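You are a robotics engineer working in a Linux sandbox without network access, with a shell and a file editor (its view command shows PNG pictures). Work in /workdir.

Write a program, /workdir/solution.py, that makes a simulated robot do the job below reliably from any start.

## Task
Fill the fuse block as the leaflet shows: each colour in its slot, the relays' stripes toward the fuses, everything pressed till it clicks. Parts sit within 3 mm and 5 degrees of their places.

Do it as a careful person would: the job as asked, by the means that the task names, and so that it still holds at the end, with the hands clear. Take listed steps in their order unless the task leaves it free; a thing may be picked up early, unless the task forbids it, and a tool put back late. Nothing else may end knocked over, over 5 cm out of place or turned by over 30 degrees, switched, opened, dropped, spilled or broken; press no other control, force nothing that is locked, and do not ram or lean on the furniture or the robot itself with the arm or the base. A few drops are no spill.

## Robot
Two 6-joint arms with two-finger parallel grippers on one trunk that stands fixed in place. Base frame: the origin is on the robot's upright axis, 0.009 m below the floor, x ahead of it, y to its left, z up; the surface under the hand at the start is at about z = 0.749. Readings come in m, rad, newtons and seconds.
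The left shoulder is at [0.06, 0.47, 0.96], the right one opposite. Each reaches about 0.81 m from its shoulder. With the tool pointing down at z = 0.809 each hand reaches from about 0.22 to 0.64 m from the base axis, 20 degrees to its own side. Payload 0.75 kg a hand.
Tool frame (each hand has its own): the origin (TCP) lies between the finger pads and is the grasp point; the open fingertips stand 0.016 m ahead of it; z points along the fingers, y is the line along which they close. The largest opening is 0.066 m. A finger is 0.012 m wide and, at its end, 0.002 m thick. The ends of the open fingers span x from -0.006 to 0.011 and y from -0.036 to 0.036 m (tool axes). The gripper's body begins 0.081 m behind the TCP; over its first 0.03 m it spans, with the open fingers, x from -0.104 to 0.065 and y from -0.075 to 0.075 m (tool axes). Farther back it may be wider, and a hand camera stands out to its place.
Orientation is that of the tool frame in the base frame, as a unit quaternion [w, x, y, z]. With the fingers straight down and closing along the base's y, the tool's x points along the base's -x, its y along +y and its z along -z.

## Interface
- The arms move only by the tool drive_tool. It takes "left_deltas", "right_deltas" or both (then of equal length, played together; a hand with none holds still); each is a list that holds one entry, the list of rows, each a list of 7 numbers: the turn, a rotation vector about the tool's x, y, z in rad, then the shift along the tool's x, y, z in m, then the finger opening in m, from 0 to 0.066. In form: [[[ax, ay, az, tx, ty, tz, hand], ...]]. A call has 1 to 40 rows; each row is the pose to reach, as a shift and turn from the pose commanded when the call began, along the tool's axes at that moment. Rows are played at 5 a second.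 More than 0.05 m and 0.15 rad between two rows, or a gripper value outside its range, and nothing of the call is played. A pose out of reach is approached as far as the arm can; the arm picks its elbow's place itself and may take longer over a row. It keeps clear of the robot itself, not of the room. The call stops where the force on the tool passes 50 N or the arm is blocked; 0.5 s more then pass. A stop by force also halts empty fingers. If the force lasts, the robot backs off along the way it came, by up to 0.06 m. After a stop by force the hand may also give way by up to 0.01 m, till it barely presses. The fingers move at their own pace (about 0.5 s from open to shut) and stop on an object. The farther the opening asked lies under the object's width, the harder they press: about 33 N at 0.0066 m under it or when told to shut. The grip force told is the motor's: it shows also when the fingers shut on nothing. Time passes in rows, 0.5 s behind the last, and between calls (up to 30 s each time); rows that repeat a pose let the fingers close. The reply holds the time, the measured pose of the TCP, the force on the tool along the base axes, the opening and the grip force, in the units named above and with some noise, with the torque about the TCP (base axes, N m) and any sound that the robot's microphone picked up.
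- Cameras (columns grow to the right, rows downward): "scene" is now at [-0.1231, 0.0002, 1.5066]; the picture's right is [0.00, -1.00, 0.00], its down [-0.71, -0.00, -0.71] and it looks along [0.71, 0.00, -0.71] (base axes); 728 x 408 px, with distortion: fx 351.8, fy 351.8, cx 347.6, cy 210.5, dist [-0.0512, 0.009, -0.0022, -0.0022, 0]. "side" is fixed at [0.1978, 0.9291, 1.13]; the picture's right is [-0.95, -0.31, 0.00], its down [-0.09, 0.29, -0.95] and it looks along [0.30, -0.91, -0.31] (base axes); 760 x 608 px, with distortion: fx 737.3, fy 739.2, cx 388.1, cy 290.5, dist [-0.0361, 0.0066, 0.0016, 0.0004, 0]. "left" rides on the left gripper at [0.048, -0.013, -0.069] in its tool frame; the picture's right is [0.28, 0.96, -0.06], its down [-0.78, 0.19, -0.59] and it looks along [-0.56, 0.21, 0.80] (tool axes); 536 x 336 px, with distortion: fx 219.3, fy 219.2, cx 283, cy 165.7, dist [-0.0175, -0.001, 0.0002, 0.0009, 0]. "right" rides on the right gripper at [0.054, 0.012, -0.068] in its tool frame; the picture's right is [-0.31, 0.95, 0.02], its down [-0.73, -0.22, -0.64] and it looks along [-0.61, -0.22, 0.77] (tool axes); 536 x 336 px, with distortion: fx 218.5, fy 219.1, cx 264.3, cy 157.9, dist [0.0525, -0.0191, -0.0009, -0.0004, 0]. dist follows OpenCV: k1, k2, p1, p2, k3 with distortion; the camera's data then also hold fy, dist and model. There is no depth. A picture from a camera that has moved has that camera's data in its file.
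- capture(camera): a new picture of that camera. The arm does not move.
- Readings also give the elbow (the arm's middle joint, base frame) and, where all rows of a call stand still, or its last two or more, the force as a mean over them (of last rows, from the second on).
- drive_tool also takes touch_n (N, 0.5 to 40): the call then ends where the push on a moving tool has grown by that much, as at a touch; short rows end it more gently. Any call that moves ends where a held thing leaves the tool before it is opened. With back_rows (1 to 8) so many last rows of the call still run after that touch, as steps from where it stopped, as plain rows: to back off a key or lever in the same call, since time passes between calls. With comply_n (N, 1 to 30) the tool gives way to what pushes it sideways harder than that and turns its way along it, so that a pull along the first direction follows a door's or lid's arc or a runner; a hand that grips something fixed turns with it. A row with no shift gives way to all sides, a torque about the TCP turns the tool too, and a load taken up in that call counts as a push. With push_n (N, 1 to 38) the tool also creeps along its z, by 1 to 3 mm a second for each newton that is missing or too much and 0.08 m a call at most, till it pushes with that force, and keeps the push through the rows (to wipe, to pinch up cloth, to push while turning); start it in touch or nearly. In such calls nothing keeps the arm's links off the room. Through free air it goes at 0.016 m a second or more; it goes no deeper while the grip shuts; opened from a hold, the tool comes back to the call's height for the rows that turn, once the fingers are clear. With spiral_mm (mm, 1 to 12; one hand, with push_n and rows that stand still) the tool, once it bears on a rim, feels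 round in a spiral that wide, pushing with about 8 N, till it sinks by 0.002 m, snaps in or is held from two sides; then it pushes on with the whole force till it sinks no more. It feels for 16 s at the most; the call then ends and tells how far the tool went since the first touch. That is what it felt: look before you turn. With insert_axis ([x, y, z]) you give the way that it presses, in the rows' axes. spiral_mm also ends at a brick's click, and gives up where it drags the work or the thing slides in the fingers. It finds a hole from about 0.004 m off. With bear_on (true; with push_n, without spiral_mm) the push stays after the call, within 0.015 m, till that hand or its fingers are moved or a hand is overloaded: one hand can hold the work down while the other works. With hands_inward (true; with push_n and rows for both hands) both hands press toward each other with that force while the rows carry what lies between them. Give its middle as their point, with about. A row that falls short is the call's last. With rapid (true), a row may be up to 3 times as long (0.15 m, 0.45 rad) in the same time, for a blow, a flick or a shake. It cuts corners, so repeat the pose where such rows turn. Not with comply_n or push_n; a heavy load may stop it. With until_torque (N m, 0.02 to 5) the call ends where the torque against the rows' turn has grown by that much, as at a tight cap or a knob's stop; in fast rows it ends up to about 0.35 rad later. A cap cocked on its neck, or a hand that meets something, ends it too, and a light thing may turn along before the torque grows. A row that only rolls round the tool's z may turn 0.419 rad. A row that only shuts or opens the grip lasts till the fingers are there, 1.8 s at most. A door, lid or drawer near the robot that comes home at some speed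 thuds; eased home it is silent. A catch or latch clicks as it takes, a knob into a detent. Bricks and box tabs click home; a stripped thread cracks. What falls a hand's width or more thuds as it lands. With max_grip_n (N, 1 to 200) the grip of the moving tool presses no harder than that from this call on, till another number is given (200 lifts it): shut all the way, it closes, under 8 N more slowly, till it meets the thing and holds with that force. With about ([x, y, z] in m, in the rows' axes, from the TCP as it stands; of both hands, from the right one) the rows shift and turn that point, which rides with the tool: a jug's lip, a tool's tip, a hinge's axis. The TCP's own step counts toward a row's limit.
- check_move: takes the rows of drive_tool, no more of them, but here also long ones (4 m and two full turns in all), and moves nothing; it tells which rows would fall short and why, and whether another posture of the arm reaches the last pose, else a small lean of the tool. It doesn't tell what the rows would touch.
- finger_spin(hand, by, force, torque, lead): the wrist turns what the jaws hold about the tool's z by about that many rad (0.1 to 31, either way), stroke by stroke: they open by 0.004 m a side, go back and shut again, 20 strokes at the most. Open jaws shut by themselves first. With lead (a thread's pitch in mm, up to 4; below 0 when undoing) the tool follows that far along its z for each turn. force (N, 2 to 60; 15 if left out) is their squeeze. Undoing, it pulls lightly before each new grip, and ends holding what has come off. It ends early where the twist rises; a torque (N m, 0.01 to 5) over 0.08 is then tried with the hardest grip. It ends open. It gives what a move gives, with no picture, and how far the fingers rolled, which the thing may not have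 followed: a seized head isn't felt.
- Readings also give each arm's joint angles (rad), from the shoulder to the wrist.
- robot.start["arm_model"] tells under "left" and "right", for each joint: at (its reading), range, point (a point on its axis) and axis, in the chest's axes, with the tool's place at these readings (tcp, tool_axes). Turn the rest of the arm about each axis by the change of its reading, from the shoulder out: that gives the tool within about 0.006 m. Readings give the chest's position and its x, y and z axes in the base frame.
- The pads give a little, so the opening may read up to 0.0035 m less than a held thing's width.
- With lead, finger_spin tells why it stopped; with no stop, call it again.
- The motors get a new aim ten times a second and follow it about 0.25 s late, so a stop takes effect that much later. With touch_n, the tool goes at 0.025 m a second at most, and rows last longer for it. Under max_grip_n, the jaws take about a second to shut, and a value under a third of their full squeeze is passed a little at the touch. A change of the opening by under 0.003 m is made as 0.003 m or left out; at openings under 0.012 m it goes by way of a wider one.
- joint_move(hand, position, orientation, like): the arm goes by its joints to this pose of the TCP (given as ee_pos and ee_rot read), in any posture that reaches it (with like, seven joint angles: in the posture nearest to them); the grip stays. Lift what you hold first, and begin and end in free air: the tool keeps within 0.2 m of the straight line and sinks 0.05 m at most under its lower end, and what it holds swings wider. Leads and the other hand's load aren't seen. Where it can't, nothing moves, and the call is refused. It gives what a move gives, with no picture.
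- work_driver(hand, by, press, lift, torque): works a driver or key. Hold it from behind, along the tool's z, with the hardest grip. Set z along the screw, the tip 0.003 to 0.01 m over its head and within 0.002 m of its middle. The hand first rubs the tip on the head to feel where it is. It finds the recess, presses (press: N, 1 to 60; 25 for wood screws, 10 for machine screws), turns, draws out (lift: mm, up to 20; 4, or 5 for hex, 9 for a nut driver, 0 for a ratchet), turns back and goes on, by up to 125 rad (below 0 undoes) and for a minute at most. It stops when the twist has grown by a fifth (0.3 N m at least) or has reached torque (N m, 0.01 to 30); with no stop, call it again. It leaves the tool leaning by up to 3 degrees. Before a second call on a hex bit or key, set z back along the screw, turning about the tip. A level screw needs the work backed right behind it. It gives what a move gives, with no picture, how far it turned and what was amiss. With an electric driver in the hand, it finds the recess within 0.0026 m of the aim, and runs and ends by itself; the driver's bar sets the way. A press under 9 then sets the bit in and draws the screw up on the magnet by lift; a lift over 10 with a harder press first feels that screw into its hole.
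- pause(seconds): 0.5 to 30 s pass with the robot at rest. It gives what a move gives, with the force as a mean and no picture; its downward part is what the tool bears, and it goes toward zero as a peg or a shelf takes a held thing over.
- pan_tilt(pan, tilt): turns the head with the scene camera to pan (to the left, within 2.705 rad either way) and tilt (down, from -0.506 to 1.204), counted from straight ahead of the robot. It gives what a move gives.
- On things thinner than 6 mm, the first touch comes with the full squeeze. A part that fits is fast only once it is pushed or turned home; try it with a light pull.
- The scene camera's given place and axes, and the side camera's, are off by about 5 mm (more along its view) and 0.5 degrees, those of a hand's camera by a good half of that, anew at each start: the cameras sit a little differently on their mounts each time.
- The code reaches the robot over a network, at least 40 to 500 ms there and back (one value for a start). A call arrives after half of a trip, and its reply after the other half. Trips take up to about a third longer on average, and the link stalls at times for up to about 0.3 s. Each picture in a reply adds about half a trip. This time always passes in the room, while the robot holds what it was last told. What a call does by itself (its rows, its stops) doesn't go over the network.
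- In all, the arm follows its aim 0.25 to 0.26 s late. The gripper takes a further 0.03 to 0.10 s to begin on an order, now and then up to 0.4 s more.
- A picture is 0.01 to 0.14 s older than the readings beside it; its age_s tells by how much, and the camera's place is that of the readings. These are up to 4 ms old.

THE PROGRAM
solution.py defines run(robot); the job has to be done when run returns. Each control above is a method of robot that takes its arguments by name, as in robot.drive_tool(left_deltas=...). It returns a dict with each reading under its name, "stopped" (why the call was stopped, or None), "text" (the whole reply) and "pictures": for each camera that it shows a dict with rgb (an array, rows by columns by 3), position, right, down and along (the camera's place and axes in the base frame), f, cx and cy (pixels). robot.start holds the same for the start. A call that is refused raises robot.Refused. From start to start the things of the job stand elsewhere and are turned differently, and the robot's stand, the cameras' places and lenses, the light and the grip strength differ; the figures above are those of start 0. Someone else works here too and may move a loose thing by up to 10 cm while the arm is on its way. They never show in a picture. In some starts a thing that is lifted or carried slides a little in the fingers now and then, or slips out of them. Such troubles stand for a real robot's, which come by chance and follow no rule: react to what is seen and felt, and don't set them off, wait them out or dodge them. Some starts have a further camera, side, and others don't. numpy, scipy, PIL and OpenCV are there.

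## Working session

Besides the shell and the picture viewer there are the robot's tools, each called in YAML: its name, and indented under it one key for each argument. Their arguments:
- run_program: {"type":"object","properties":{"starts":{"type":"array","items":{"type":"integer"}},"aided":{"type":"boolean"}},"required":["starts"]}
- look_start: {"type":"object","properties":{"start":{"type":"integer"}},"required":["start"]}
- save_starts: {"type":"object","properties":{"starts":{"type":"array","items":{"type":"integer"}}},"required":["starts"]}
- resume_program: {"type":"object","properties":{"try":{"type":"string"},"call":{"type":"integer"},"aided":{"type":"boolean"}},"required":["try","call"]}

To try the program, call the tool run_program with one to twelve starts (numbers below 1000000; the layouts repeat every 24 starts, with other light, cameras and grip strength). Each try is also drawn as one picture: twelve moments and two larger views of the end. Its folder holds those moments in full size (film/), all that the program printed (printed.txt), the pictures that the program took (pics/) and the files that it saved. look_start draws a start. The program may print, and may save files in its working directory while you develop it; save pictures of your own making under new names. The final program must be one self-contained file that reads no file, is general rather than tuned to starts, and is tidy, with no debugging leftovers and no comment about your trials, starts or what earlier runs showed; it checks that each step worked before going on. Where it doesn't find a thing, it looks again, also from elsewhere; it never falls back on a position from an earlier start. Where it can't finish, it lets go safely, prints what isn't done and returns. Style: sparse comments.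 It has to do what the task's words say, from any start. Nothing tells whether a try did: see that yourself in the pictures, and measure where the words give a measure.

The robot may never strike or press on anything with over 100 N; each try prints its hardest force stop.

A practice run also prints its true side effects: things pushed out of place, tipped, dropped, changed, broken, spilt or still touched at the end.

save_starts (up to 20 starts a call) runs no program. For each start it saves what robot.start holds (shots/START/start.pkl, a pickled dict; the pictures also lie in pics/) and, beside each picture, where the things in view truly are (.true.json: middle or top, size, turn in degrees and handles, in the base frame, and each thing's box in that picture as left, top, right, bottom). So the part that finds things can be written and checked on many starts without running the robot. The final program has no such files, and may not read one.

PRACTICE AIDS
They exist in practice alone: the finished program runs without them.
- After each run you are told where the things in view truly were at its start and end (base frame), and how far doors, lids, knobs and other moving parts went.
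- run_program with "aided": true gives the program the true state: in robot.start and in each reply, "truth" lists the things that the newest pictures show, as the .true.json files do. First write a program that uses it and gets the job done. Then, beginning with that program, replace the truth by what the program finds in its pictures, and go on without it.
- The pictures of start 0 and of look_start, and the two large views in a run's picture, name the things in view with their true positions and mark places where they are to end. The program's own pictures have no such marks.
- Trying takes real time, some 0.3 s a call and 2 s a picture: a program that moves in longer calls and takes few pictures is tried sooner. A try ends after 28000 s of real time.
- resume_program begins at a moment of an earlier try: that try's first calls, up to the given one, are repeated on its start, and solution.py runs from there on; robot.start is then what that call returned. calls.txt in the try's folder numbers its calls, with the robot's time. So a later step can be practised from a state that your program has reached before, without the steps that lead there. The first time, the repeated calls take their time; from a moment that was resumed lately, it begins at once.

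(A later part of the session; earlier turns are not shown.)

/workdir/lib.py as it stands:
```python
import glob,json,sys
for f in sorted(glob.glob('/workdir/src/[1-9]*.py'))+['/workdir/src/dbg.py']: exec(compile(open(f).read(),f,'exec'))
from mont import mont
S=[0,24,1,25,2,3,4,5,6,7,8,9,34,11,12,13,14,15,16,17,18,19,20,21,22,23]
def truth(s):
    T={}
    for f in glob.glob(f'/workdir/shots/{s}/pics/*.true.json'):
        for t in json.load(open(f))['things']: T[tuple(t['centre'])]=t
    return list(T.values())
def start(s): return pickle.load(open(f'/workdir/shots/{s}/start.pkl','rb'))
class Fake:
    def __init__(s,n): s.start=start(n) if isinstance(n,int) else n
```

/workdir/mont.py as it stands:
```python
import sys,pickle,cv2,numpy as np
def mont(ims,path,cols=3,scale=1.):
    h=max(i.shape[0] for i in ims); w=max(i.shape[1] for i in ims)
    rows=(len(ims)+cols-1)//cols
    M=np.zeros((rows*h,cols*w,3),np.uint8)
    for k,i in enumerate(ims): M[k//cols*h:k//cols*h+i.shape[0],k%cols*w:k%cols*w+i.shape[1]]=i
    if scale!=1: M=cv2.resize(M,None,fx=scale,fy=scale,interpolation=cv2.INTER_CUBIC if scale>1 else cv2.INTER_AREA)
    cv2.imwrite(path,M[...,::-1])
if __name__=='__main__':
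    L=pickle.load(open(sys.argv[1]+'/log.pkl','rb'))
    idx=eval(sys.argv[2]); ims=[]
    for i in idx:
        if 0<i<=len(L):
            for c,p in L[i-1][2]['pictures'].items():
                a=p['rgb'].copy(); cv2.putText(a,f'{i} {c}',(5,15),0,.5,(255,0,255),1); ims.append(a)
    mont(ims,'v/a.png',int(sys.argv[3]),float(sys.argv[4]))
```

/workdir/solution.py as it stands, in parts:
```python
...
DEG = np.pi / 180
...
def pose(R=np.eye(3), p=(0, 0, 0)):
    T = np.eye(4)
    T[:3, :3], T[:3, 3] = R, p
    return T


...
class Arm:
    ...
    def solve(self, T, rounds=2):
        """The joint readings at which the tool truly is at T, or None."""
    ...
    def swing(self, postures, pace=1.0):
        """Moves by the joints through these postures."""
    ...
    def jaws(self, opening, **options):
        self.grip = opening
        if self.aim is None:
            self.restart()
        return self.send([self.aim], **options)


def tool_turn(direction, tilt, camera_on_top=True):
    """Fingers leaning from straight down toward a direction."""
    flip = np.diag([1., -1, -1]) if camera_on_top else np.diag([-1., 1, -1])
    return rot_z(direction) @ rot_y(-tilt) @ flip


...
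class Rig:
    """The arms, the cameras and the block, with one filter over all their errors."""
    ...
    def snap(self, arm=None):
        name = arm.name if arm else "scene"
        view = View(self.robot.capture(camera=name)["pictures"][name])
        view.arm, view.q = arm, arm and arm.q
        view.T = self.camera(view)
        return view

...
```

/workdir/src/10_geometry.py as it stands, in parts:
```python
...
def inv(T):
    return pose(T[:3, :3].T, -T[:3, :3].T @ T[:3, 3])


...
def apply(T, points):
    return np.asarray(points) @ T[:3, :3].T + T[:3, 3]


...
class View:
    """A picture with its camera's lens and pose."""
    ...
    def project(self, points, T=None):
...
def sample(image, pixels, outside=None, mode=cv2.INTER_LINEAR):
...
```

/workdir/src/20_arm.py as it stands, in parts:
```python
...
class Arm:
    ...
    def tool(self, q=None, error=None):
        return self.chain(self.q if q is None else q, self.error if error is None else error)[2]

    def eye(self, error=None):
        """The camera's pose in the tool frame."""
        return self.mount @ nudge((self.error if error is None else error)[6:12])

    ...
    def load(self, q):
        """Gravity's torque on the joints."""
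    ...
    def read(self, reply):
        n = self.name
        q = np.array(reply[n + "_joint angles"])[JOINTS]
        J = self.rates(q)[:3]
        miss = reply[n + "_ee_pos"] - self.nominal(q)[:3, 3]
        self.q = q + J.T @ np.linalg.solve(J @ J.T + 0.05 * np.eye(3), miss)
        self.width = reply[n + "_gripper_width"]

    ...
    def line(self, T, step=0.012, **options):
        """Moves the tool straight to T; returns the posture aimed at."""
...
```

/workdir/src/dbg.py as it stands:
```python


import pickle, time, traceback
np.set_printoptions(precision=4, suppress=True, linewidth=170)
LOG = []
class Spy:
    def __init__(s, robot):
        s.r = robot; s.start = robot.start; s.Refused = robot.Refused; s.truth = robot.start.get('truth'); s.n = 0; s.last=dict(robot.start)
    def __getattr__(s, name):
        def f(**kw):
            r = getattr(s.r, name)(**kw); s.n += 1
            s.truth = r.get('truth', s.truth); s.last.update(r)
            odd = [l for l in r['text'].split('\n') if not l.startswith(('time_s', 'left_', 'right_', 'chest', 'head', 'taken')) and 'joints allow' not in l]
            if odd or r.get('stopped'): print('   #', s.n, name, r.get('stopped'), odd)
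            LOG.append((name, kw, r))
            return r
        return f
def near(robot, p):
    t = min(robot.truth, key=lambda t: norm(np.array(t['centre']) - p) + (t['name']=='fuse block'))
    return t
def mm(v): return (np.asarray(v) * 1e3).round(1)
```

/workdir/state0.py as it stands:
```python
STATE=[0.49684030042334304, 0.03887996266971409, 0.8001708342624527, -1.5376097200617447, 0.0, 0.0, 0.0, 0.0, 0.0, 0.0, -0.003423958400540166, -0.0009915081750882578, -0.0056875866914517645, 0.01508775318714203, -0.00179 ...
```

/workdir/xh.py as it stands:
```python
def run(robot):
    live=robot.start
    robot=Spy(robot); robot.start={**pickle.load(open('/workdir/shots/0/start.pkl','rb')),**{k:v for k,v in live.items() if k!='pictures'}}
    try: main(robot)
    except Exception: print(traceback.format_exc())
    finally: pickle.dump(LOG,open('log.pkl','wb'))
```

resume_program:
  try: "runs/009_start0"
  call: 119
  aided: true

```text
start 0: the program ran to its end; ended at 271 s after 120 calls; force stops 0; side effects: none; picture: runs/010_start0/film.png
truly, at the start (base frame, m): fuse block middle [0.497, 0.038, 0.783], turned -88.0 degrees; cube relay middle [0.457, -0.374, 0.763], turned 73.0 degrees; cube relay middle [0.469, 0.372, 0.777], turned 151.0 degrees; cube relay middle [0.478, 0.318, 0.777], turned 45.0 degrees; cube relay middle [0.377, -0.257, 0.763], turned 149.0 degrees; cube relay middle [0.527, -0.131, 0.763], turned -63.0 degrees; flasher can middle [0.652, -0.326, 0.764], turned 25.0 degrees; blade fuse middle [0.515, 0.453, 0.753], turned 159.0 degrees; blade fuse middle [0.351, 0.414, 0.753], turned 6.0 degrees; blade fuse middle [0.681, 0.342, 0.753], turned 148.0 degrees; blade fuse middle [0.406, 0.209, 0.758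], turned 85.0 degrees; blade fuse middle [0.387, 0.043, 0.753], turned -170.0 degrees; blade fuse middle [0.543, 0.214, 0.753], turned 173.0 degrees; blade fuse middle [0.517, -0.293, 0.776], turned -92.0 degrees; blade fuse middle [0.49, -0.285, 0.774], turned 99.0 degrees; blade fuse middle [0.709, 0.283, 0.753], turned 21.0 degrees
truly, at the end (base frame, m): fuse block middle [0.497, 0.038, 0.783], turned -88.0 degrees; cube relay middle [0.457, -0.374, 0.763], turned 73.0 degrees; cube relay middle [0.469, 0.372, 0.777], turned 151.0 degrees; cube relay middle [0.532, 0.152, 0.807], turned -88.0 degrees; cube relay middle [0.377, -0.257, 0.763], turned 149.0 degrees; cube relay middle [0.527, -0.131, 0.763], turned -63.0 degrees; flasher can middle [0.357, -0.465, 0.764], turned -64.0 degrees; blade fuse middle [0.515, 0.453, 0.753], turned 159.0 degrees; blade fuse middle [0.509, 0.104, 0.803], turned 91.0 degrees; blade fuse middle [0.681, 0.342, 0.753], turned 148.0 degrees; blade fuse middle [0.406, 0.209, 0.758], turned 86.0 degrees; blade fuse middle [0.387, 0.043, 0.753], turned -170.0 degrees; blade fuse middle [0.543, 0.214, 0.753], turned 173.0 degrees; blade fuse middle [0.517, -0.293, 0.776], turned -92.0 degrees; blade fuse middle [0.49, -0.285, 0.774], turned 99.0 degrees; blade fuse middle [0.709, 0.283, 0.753], turned 21.0 degrees
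.19, -6.94, 17.06] dq [ 3.2 56.7 19.6 27.8 10.7 -4. ] tq [-0.95 10.56  8.38  1.91  1.27 -0.07]
   F 24 [ 3.3  1.2 26.6] [4.3, -5.07, 19.61] dq [ 3.8 67.1 25.2 33.  10.8 -4. ] tq [-0.6  11.79  8.62  2.24  0.94  0.05]
   F 28 [ 3.1  1.2 26.5] [2.71, -3.76, 23.6] dq [ 4.  77.7 29.8 38.7 11.  -4. ] tq [-0.59 13.59  9.1   2.37  0.57  0.09]
   F 32 [ 3.1  1.4 26.5] [0.19, 1.86, 27.18] dq [ 4.8 87.  39.1 36.2  8.2  5. ] tq [ 0.71 15.29  8.76  2.46 -0.12 -0.06]
   F 36 [ 2.9  2.  26.1] [3.62, -1.92, 30.67] dq [ 6.9 96.8 44.2 41.5 11.9  5. ] tq [ 0.33 17.72 11.42  3.08  0.57  0.04]
   F 40 [ 2.7  2.3 26. ] [6.79, -5.58, 33.92] dq [  7.  106.8  49.3  49.9  11.6   2. ] tq [ 0.09 19.92 13.84  3.63  1.02  0.07]
52 197.7 pressed tool [ 2.7  2.3 26. ] part [ 4.3  3.5 13.8] 91.0 23 [8.0, -6.4, 33.6] 0.0282
55 199.7 open tool [ 0.9  0.8 25.1] part [ 2.8 19.5  2.8] 91.0 90 [4.3, -5.8, -3.4] 0.036
57 201.6 up tool [ -0.3   0.1 106.8] part [ 2.8 19.5  2.8] 91.0 90 [0.1, -0.3, -5.2] 0.036
71 218.0 grip tool [ 252.6 -182.6  -38.8] part [ 404.2 -170.7  -37.2] 149.0 90 [4.0, 5.8, -0.1] 0.0207
seen 0
84 229.7 hover tool [-0.1 -0.3 27.7] part [ 58.3  65.6 -37.2] -63.0 90 [6.0, 8.7, -2.9] 0.0207
86 231.6 down tool [ 0.5 -1.1 14.8] part [ 58.3  65.6 -37.2] -63.0 90 [-3.7, -4.3, 2.0] 0.0207
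   F 8 [ 0.4 -1.  14.8] [1.47, 1.44, 4.11] dq [-0.  20.9 10.4  5.6  4.3  0. ] tq [-0.01  2.63  1.97  0.25  0.57  0.01]
   F 12 [ 0.3 -1.1 14.7] [0.18, -0.36, 9.92] dq [-0.2 31.2 15.7  8.4  6.1  2. ] tq [ 0.24  5.48  2.98  0.55  0.19 -0.01]
   F 16 [ 0.4 -1.  14.6] [0.95, -0.22, 13.24] dq [-0.1 40.9 22.2 11.2  6.5  2. ] tq [0.38 7.64 4.42 0.64 0.65 0.02]
   # 90 drive_tool None ['heard: snap']
   F 20 [-0.2 -0.9 13.7] [3.18, 1.73, 16.25] dq [-0.5 48.7 29.1 14.1 10.   2. ] tq [ 0.61  9.54  6.08  0.99  1.06 -0.01]
91 236.6 pressed tool [-0.2 -0.9 13.7] part [ 58.3  65.6 -37.2] -63.0 90 [4.3, 1.8, 15.6] 0.0207
94 238.6 open tool [ 0.1 -1.7 13.5] part [ 58.3  65.6 -37.2] -63.0 90 [3.1, 5.0, -1.4] 0.0289
96 240.3 up tool [-0.5 -0.9 96.3] part [ 58.3  65.6 -37.2] -63.0 90 [0.8, -0.1, -3.8] 0.0289
107 253.5 grip tool [481.1 107.6 -36.6] part [483.3 101.8 -36.2] 106.0 90 [-5.0, -1.1, 5.3] 0.0286
116 264.5 laid tool [ 606.1 -193.   -34.8] part [ 611.5 -197.6  -36.2] -64.0 90 [-0.1, -0.7, -0.1] 0.0503
118 267.0 up tool [ 606.3 -193.8   14.6] part [ 611.5 -197.6  -36.2] -64.0 90 [-0.1, -1.9, -4.8] 0.0503
120 270.7 later tool [ 606.3 -193.8   14.6] part [ 611.5 -197.6  -36.2] -64.0 90 [-0.5, -1.4, -3.9] 0.0503
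```

```bash
cd /workdir; head -10 runs/010_start0/printed.txt | cut -c1-250; python mont.py runs/010_start0 "list(range(15,60))+list(range(80,121))" 4 .7
```

```text
7 137.8 laid tool [   7.3 -201.9  -39.6] part [  15.9 -204.8  -47.2] -180.0 90 [0.2, 0.1, 0.2] 0.0449
23 153.0 grip tool [   9.  -201.   -38.8] part [  19.  -201.9  -47.2] -179.0 90 [-2.0, 3.1, 8.7] 0.0279
seen 0
38 167.4 hover tool [ 2.7 -4.7 29.6] part [ 4.3  2.5 15.8] 92.0 1 [-4.5, 6.1, 6.3] 0.0279
40 169.7 down tool [ 5.  -0.8 29.1] part [ 6.4  6.4 15.8] 92.0 1 [-0.3, -0.5, 13.2] 0.0279
   # 41 drive_tool None ['the left tool went since the first touch: [0.0019, 0.0013, -0.0024]']
42 186.7 spiral tool [ 4.   1.  26.3] part [ 5.3  2.4 14.8] 92.0 21 [0.5, -3.0, 7.7] 0.0279
   F 8 [ 3.8  1.1 26.4] [1.53, -3.83, 6.7] dq [ 2.  22.1 10.4  4.5  2.7  2. ] tq [-0.96  4.1   3.35  0.73  0.58  0.02]
   F 12 [ 3.6  1.1 26.4] [3.11, -4.34, 8.5] dq [ 2.3 33.2 14.2 12.   4.3  2. ] tq [-0.81  5.48  4.59  1.11  0.96  0.04]
   F 16 [ 3.6  1.2 26.4] [3.12, -5.18, 12.25] dq [ 2.2 43.3 19.5 19.4  4.1  0. ] tq [-1.03  7.5   5.88  1.35  0.95  0.02]
```

View /workdir/v/a.png

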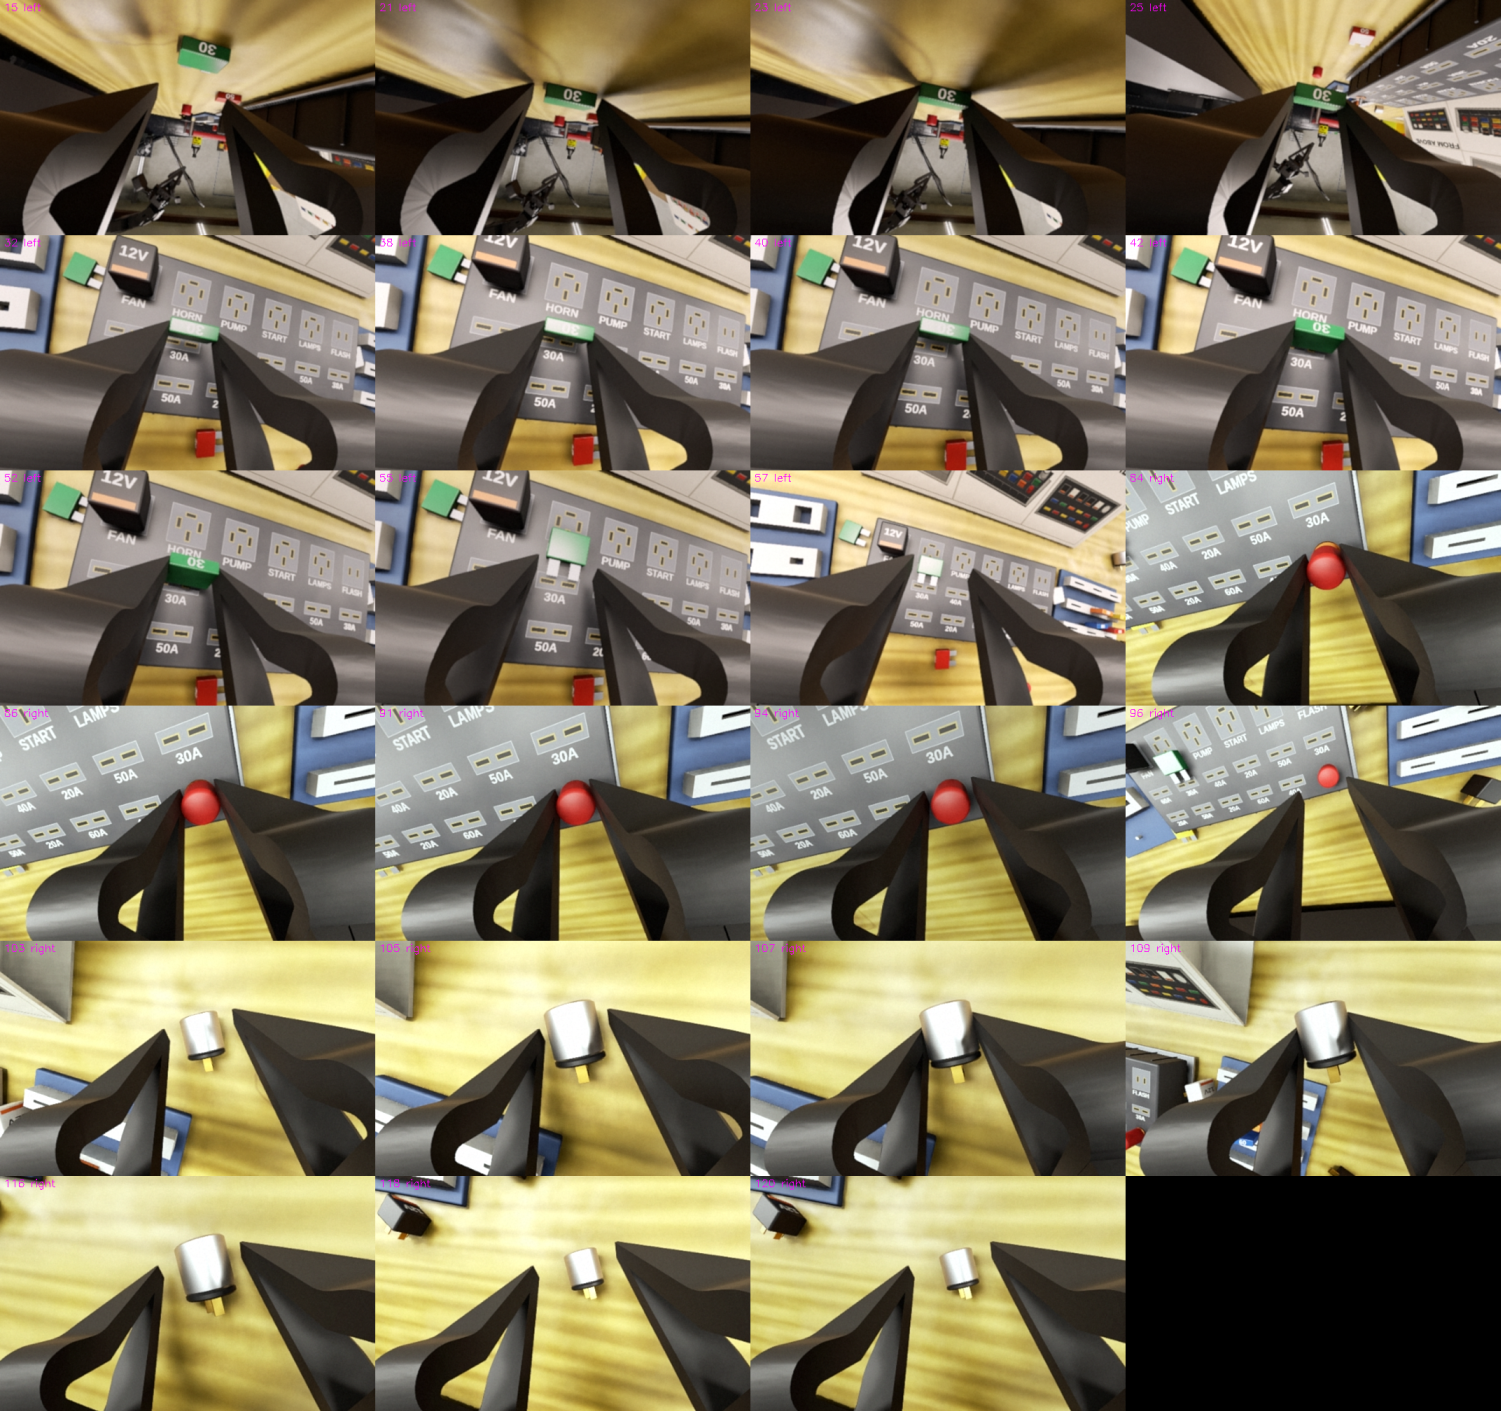

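```bash
cd /workdir; cat > x1.py <<'E'
def main(robot):
    rig=Rig(robot); L,R=rig.arms; rig.state[:]=STATE
    R.swing([R.solve(pose(tool_turn(.3,.5),[.4,-.4,.95]))])
    for y,w in ((-70,.066),(-160,.03),(-250,.03)):
        L.grip=w; L.swing([L.solve(pose(tool_turn(y*DEG,0),[.36,.5,.88]))]); L.jaws(w); robot.capture(camera='side'); rig.snap(L)
    L.swing([L.solve(pose(tool_turn(110*DEG,100*DEG,False),[.33,.55,1.0]))]); robot.capture(camera='side')
    L.swing([L.solve(pose(tool_turn(-60*DEG,30*DEG),[.4,.35,.9]))])
    for w in (.066,.045,.03,.015,0): L.jaws(w); rig.snap(L)
E
cat src/[1-4]*.py src/dbg.py state0.py xh.py x1.py > solution.py
```

```text
(no output)
```

resume_program:
  try: "runs/006_start0"
  call: 57

```text
start 0: the program ran to its end; ended at 100 s after 28 calls; force stops 0; side effects: none; picture: runs/011_start0/film.png
truly, at the start (base frame, m): fuse block middle [0.497, 0.038, 0.783], turned -88.0 degrees; cube relay middle [0.457, -0.374, 0.763], turned 73.0 degrees; cube relay middle [0.469, 0.372, 0.777], turned 151.0 degrees; cube relay middle [0.478, 0.318, 0.777], turned 45.0 degrees; cube relay middle [0.377, -0.257, 0.763], turned 149.0 degrees; cube relay middle [0.527, -0.131, 0.763], turned -63.0 degrees; flasher can middle [0.652, -0.326, 0.764], turned 25.0 degrees; blade fuse middle [0.515, 0.453, 0.753], turned 159.0 degrees; blade fuse middle [0.351, 0.414, 0.753], turned 6.0 degrees; blade fuse middle [0.681, 0.342, 0.753], turned 148.0 degrees; blade fuse middle [0.406, 0.209, 0.758], turned 85.0 degrees; blade fuse middle [0.387, 0.043, 0.753], turned -170.0 degrees; blade fuse middle [0.543, 0.214, 0.753], turned 173.0 degrees; blade fuse middle [0.517, -0.293, 0.776], turned -92.0 degrees; blade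 fuse middle [0.49, -0.285, 0.774], turned 99.0 degrees; blade fuse middle [0.709, 0.283, 0.753], turned 21.0 degrees
truly, at the end (base frame, m): fuse block middle [0.497, 0.038, 0.783], turned -88.0 degrees; cube relay middle [0.457, -0.374, 0.763], turned 73.0 degrees; cube relay middle [0.469, 0.372, 0.777], turned 151.0 degrees; cube relay middle [0.478, 0.318, 0.777], turned 45.0 degrees; cube relay middle [0.377, -0.257, 0.763], turned 149.0 degrees; cube relay middle [0.527, -0.131, 0.763], turned -63.0 degrees; flasher can middle [0.652, -0.326, 0.764], turned 25.0 degrees; blade fuse middle [0.515, 0.453, 0.753], turned 159.0 degrees; blade fuse middle [0.351, 0.414, 0.753], turned 6.0 degrees; blade fuse middle [0.681, 0.342, 0.753], turned 148.0 degrees; blade fuse middle [0.406, 0.209, 0.758], turned 85.0 degrees; blade fuse middle [0.387, 0.043, 0.753], turned -170.0 degrees; blade fuse middle [0.543, 0.214, 0.753], turned 173.0 degrees; blade fuse middle [0.517, -0.293, 0.776], turned -92.0 degrees; blade fuse middle [0.49, -0.285, 0.774], turned 99.0 degrees; blade fuse middle [0.709, 0.283, 0.753], turned 21.0 degrees
```

```bash
cd /workdir; cat > t1.py <<'E'
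exec(open('lib.py').read()); exec(open('state0.py').read())
rig=Rig(Fake(0)); rig.state[:]=STATE; a=rig.arms[0]
L=pickle.load(open('runs/011_start0/log.pkl','rb')); ims=[]; k=0
for n,kw,r in L:
    if 'left_ee_pos' in r: a.read(r)
    if 'side' in r['pictures']:
        v=View(r['pictures']['side']); T=a.tool(); ax=[(1,2),(0,2),(1,2),(1,0)][k]; 
        U,W=np.meshgrid(np.arange(-130,130,1/3),np.arange(-190,40,1/3) if k<3 else np.arange(-130,100,1/3)); P=np.zeros(U.shape+(3,)); P[...,ax[0]]=U/1e3; P[...,ax[1]]=W/1e3
        if k==3: P[...,2]=-.08
        print(mm(apply(inv(T),v.T[:3,3])),a.width); k+=1
        im=(255*(sample(v.rgb,v.project(apply(T,P)))/255)**.6).astype(np.uint8)
        for u in range(-120,130,20): cv2.line(im,((u+130)*3,0),((u+130)*3,700),(0,255,255),1); cv2.putText(im,str(u),((u+130)*3,12),0,.4,(255,0,0))
        w0=int(W[0,0])
        for u in range(w0+10,w0+230,20): cv2.line(im,(0,(u-w0)*3),(800,(u-w0)*3),(0,255,255),1); cv2.putText(im,str(u),(0,(u-w0)*3),0,.4,(255,0,0))
        ims.append(im)
mont(ims,'v/a.png',2,1)
E
python t1.py
```

```text
[-457.7    8.6 -252.5] 0.066
[   8.7  459.1 -249.3] 0.0299
[ 459.3   -8.3 -251.2] 0.0299
[-57.3  -4.2 418.9] 0.0299
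```

View /workdir/v/a.png

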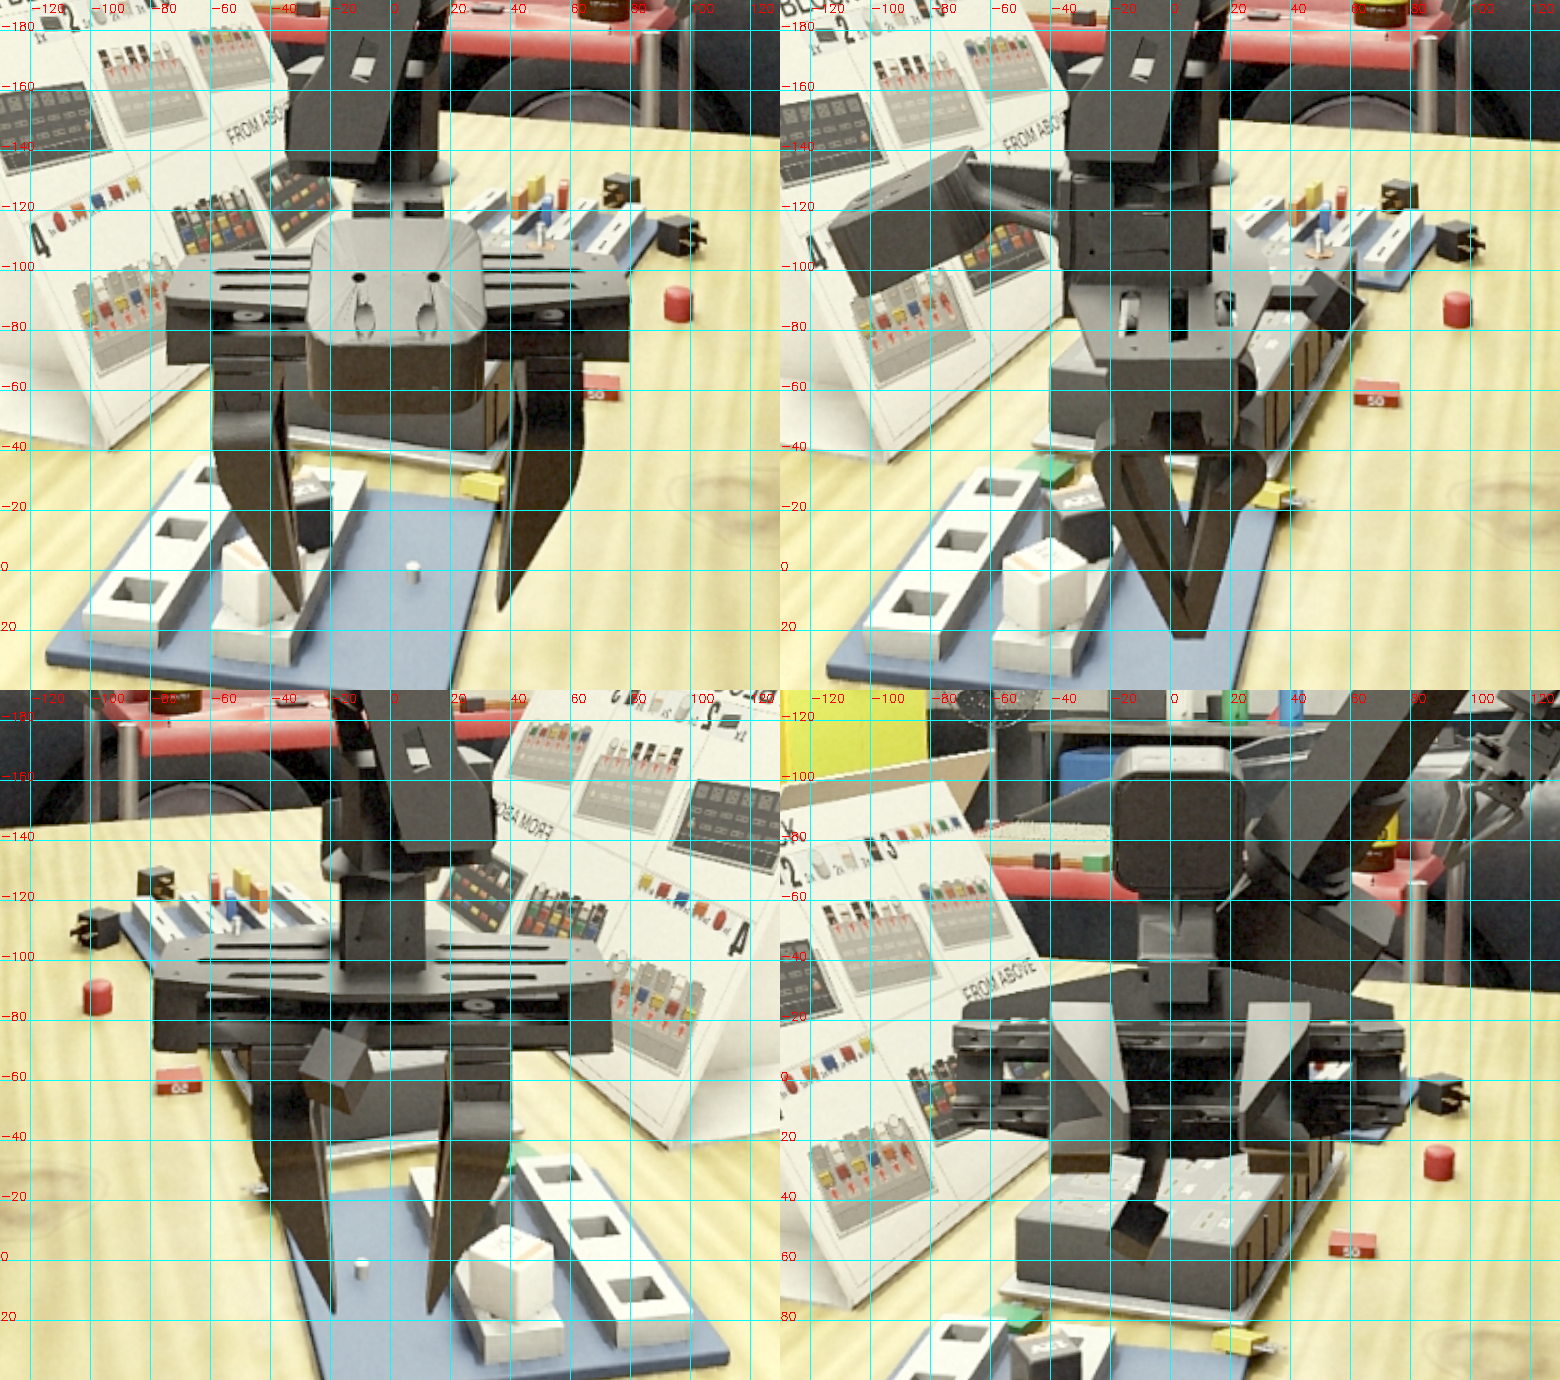

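```bash
cd /workdir; cat > t1.py <<'E'
exec(open('lib.py').read()); exec(open('state0.py').read())
rig=Rig(Fake(0)); rig.state[:]=STATE
# z, xlo, xhi, yin, yout
F=np.array([(16,-5.5,5.5,0,1),(-23,-18,18,0,24),(-45,-26,27,2,28),(-81,-24,24,4,28)])/1e3
ims=[]
for run,idx in (('011',range(19,30)),('010',(86,103,107,118))):
  L=pickle.load(open(f'runs/{run}_start0/log.pkl','rb'))
  for i,(n,kw,r) in enumerate(L,1):
    for a in rig.arms:
      if 'left_ee_pos' in r: a.read(r)
      if a.name in r['pictures'] and i in idx:
        v=View(r['pictures'][a.name]); im=(255*(v.rgb/255)**.6).astype(np.uint8)
        for s in (1,-1):
            P=np.array([[(x,s*(a.width/2+y),z) for x,y in ((x0,y0),(x1,y0),(x1,y1),(x0,y1))] for z,x0,x1,y0,y1 in F])
            px=v.project(P,a.eye())
            cv2.polylines(im,list((px*8).astype(np.int32)),True,(0,255,255),1,shift=3); cv2.polylines(im,list((px.transpose(1,0,2)*8).astype(np.int32)),False,(255,0,255),1,shift=3)
        ims.append(im); print(list(r)[:5]) if len(ims)==1 else 0
mont(ims,'v/a.png',3,1)
for s in S[:12]:
    r=Rig(Fake(s)); print([ (mm(a.mount[:3,3]),a.mount[:3,2].round(2)) for a in r.arms])
E
python t1.py
```

```text
Traceback (most recent call last):
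  File "/workdir/t1.py", line 16, in <module>
    cv2.polylines(im,list((px*8).astype(np.int32)),True,(0,255,255),1,shift=3); cv2.polylines(im,list((px.transpose(1,0,2)*8).astype(np.int32)),False,(255,0,255),1,shift=3)
                                                                                ~~~~~~~~~~~~~^^^^^^^^^^^^^^^^^^^^^^^^^^^^^^^^^^^^^^^^^^^^^^^^^^^^^^^^^^^^^^^^^^^^^^^^^^^^^^^
cv2.error: OpenCV(4.12.0) /io/opencv/modules/imgproc/src/drawing.cpp:2458: error: (-215:Assertion failed) p.checkVector(2, CV_32S) >= 0 in function 'polylines'
```

View /workdir/v/a.png

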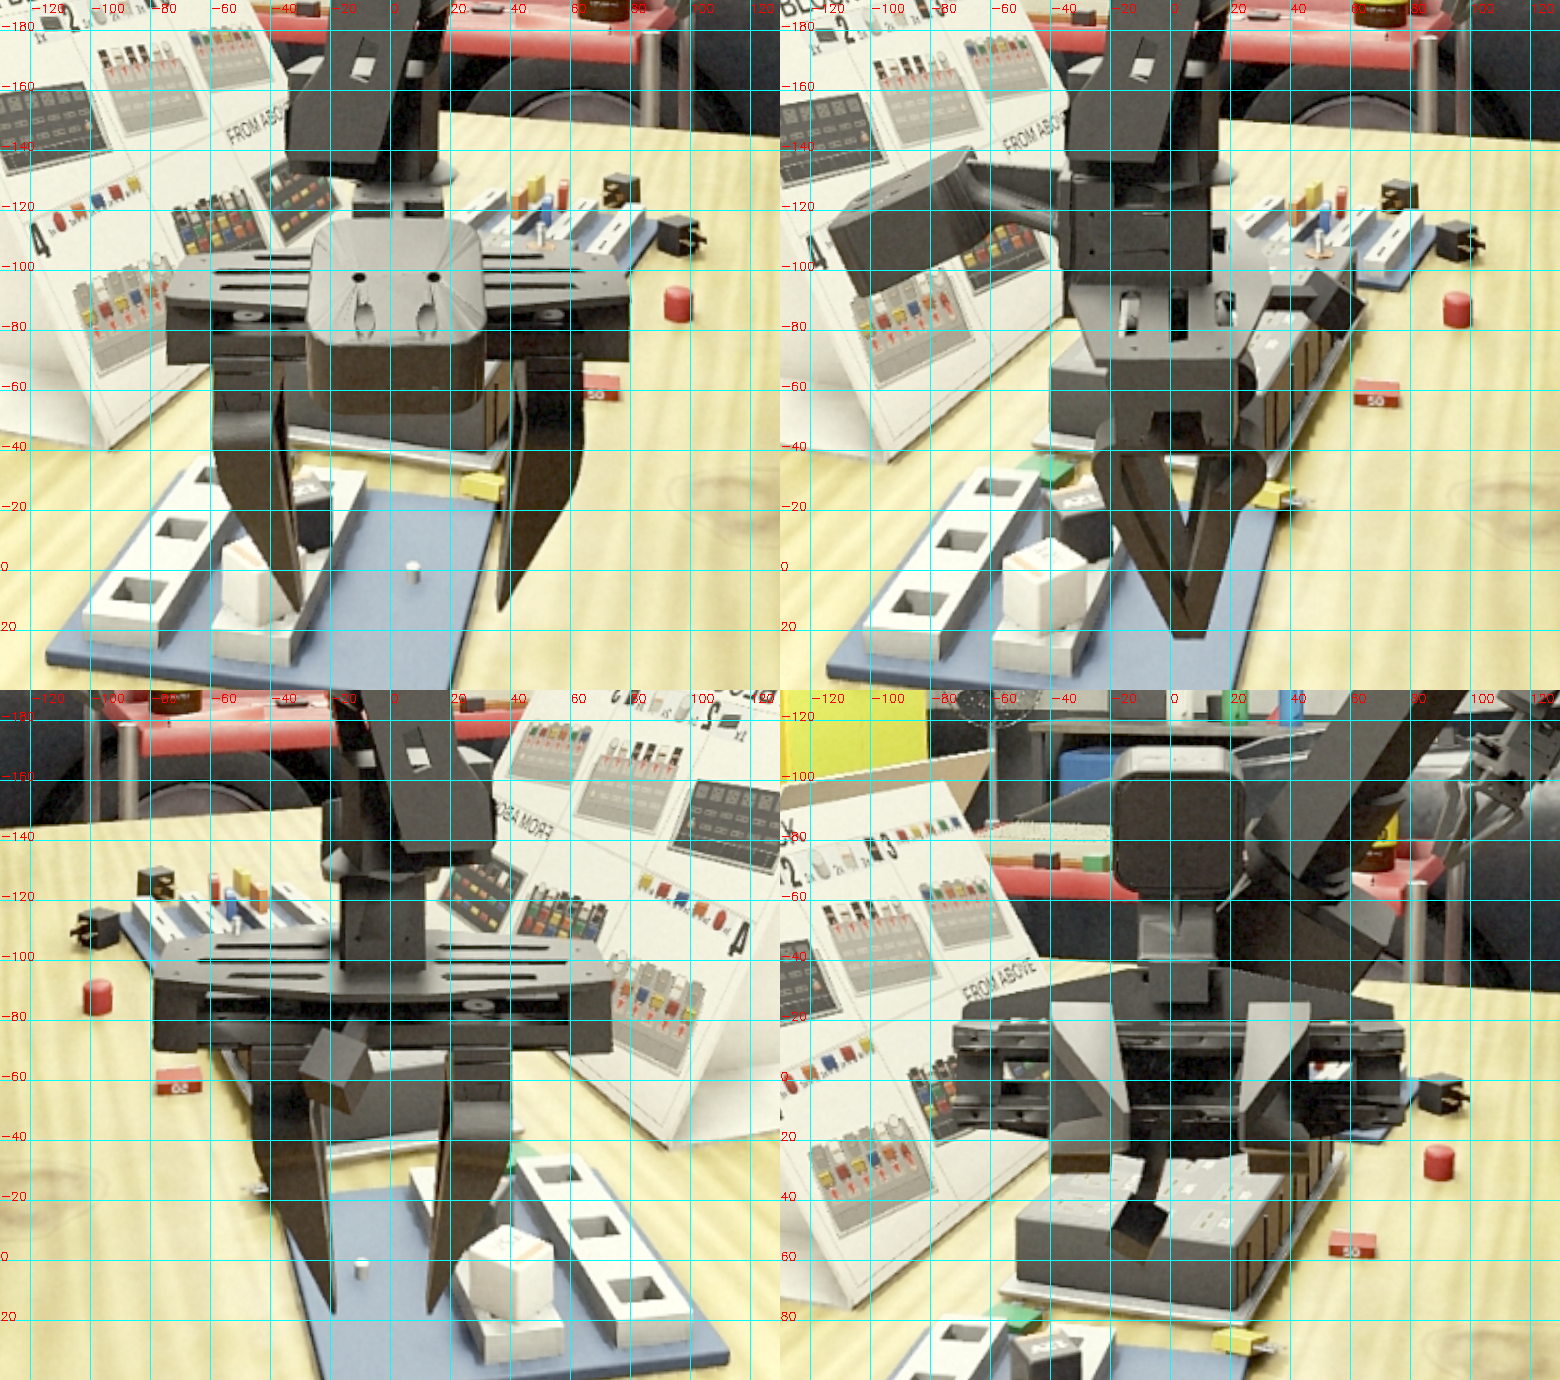

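```bash
cd /workdir; rm v/a.png; sed -i 's/(px.transpose(1,0,2)\*8).astype(np.int32)/(px.transpose(1,0,2)*8).astype(np.int32).copy()/' t1.py; echo "
import os
if os.path.exists('/workdir/v/a.png'): os.remove('/workdir/v/a.png')" >> lib.py; python t1.py
```

```text
['stopped', 'text', 'taken', 'pictures']
[(array([ 48.2, -12.5, -69.9]), array([-0.56,  0.21,  0.8 ])), (array([ 55.1,  11. , -68.1]), array([-0.6 , -0.22,  0.77]))]
[(array([ 50.3, -17.4, -71.6]), array([-0.56,  0.12,  0.82])), (array([ 51.6,  19.1, -72.9]), array([-0.56, -0.13,  0.82]))]
[(array([ 51.6, -18.3, -72.5]), array([-0.61,  0.15,  0.78])), (array([ 56.4,  12.7, -73.5]), array([-0.51, -0.17,  0.84]))]
[(array([ 49.1,  -7.3, -71.6]), array([-0.6 ,  0.12,  0.79])), (array([ 47.6,  11.3, -70.5]), array([-0.6 , -0.17,  0.79]))]
[(array([ 54.4, -10.8, -72.5]), array([-0.56,  0.18,  0.81])), (array([ 46.9,  13.2, -68.8]), array([-0.57, -0.2 ,  0.8 ]))]
[(array([ 46.6, -13.5, -71.5]), array([-0.5 ,  0.19,  0.85])), (array([ 54.8,  10.4, -71.7]), array([-0.57, -0.09,  0.81]))]
[(array([ 53.3, -17.1, -70.3]), array([-0.62,  0.16,  0.77])), (array([ 48.4,  12.4, -69. ]), array([-0.51, -0.19,  0.84]))]
[(array([ 47.4,  -7.4, -70.3]), array([-0.6 ,  0.16,  0.78])), (array([ 49.4,  13. , -71. ]), array([-0.52, -0.13,  0.84]))]
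[(array([ 49.1, -18.2, -71.8]), array([-0.51,  0.13,  0.85])), (array([ 52.3,  14.8, -68.8]), array([-0.64, -0.16,  0.75]))]
[(array([ 52.7, -12. , -74.2]), array([-0.58,  0.19,  0.79])), (array([ 50.7,  14.9, -69.7]), array([-0.61, -0.18,  0.77]))]
[(array([ 51.5, -14.2, -75.5]), array([-0.51,  0.13,  0.85])), (array([ 49.2,  18.4, -70.6]), array([-0.65, -0.14,  0.75]))]
[(array([ 54.6,  -9.9, -75. ]), array([-0.51,  0.14,  0.85])), (array([ 56.5,  11.3, -72.1]), array([-0.6 , -0.13,  0.79]))]
```

View /workdir/v/a.png

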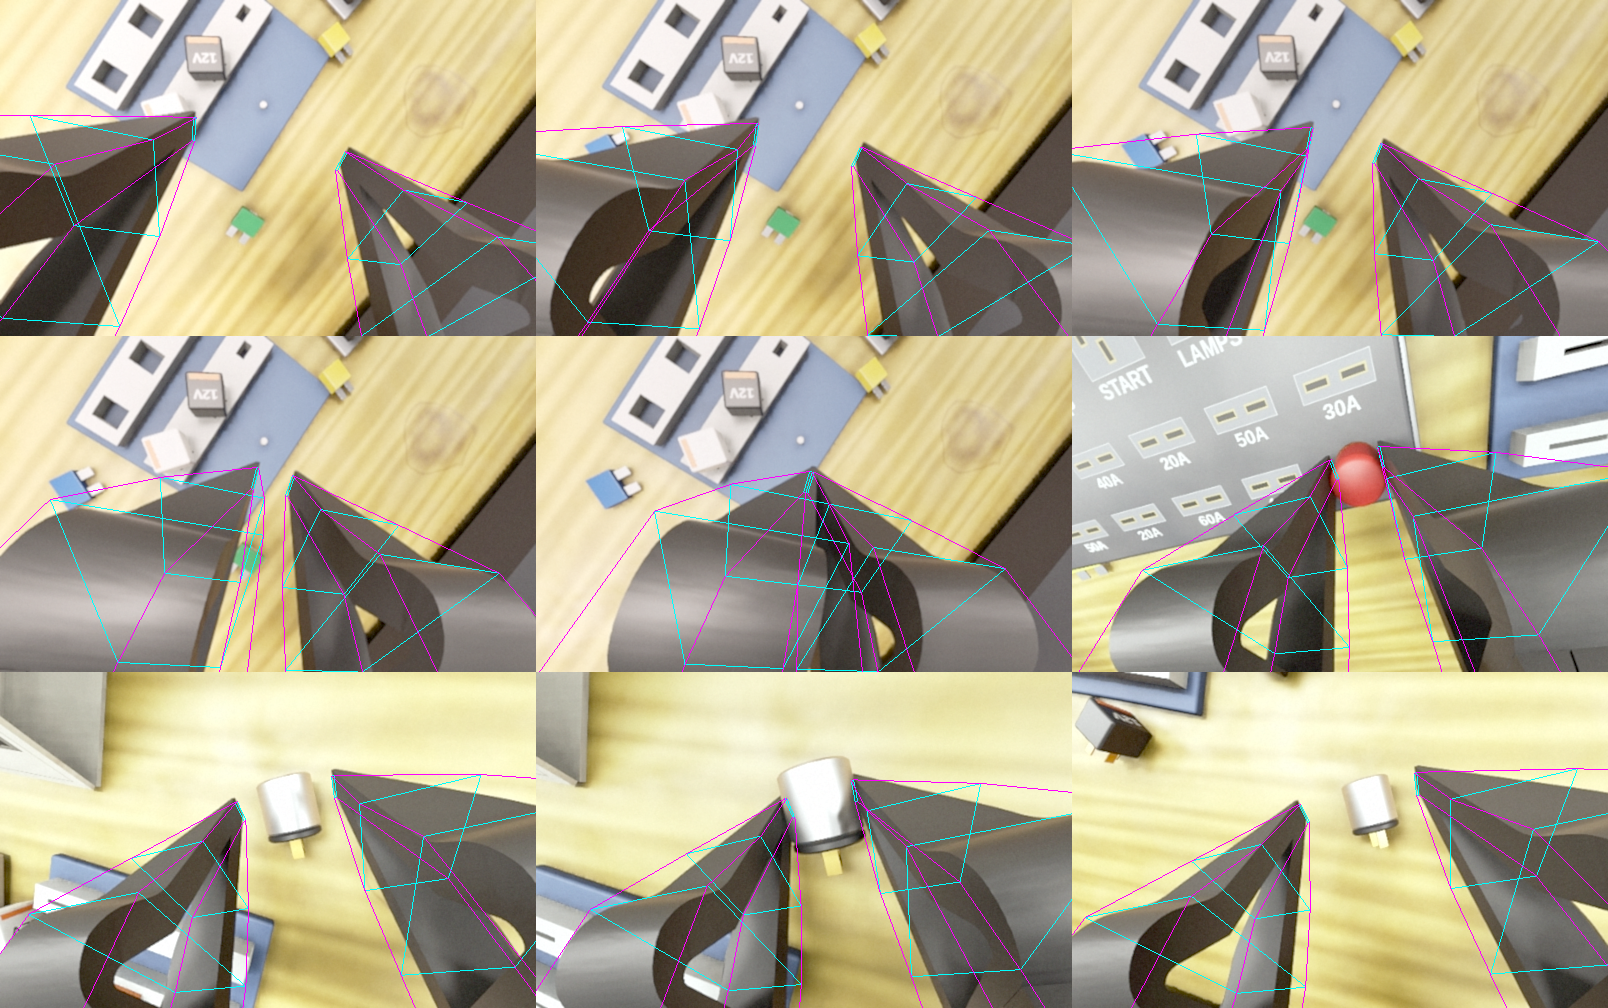

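```bash
cd /workdir; cat > t1.py <<'E'
exec(open('lib.py').read()); exec(open('state0.py').read())
import collections
C=collections.defaultdict(list)
for s in S:
    T=truth(s); z=[t for t in T if t['name']=='fuse block'][0]['foot_top_z'][0]
    for t in T:
        if t['name']!='fuse block': C[t['name'][-5:],t['tilt'],round((t['centre'][2]-z)*500)*2].append(s)
for k in sorted(C): print(k,len(C[k]),C[k][:3] if len(C[k])<4 else '',end='; ')
ims=[]
for r in ['004_start0','005_start1','005_start14','005_start19','005_start34']:
    L=pickle.load(open(f'runs/{r}/log.pkl','rb')); ims.append([l[3]['scene']['rgb'] for l in L if l[3] and 'scene' in l[3]][0])
ims.append(start(11)['pictures']['scene']['rgb'])
mont(ims,'v/a.png',2,1.05)
E
python t1.py
```

```text
(' fuse', 0, 28) 48 ; (' fuse', 1, 26) 2 [0, 24]; (' fuse', 2, 26) 1 [9]; (' fuse', 4, 26) 1 [6]; (' fuse', 53, 18) 3 [5, 12, 13]; (' fuse', 53, 20) 1 [19]; (' fuse', 57, 22) 1 [7]; (' fuse', 85, 8) 2 [6, 20]; (' fuse', 85, 10) 1 [22]; (' fuse', 87, 8) 1 [5]; (' fuse', 90, 4) 122 ; (' fuse', 90, 6) 29 ; (' fuse', 90, 8) 2 [5, 22]; (' fuse', 90, 10) 4 ; (' fuse', 90, 14) 1 [8]; (' fuse', 95, 10) 1 [6]; (' fuse', 98, 8) 2 [7, 21]; (' fuse', 99, 8) 4 ; (' fuse', 99, 10) 1 [18]; (' fuse', 100, 8) 5 ; (' fuse', 101, 10) 1 [2]; (' fuse', 112, 12) 1 [13]; ('r can', 0, 32) 1 [11]; ('r can', 90, 14) 1 [18]; ('r can', 90, 16) 23 ; ('r can', 90, 24) 1 [8]; ('relay', 0, 28) 35 ; ('relay', 0, 30) 15 ; ('relay', 71, 16) 1 [2]; ('relay', 90, 14) 57 ; ('relay', 90, 18) 4 ; ('relay', 90, 20) 1 [6]; ('relay', 90, 22) 13 ; ('relay', 95, 16) 1 [23]; ('relay', 100, 20) 1 [20]; ('relay', 108, 20) 1 [34]; ('relay', 180, 20) 1 [9]; 
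```

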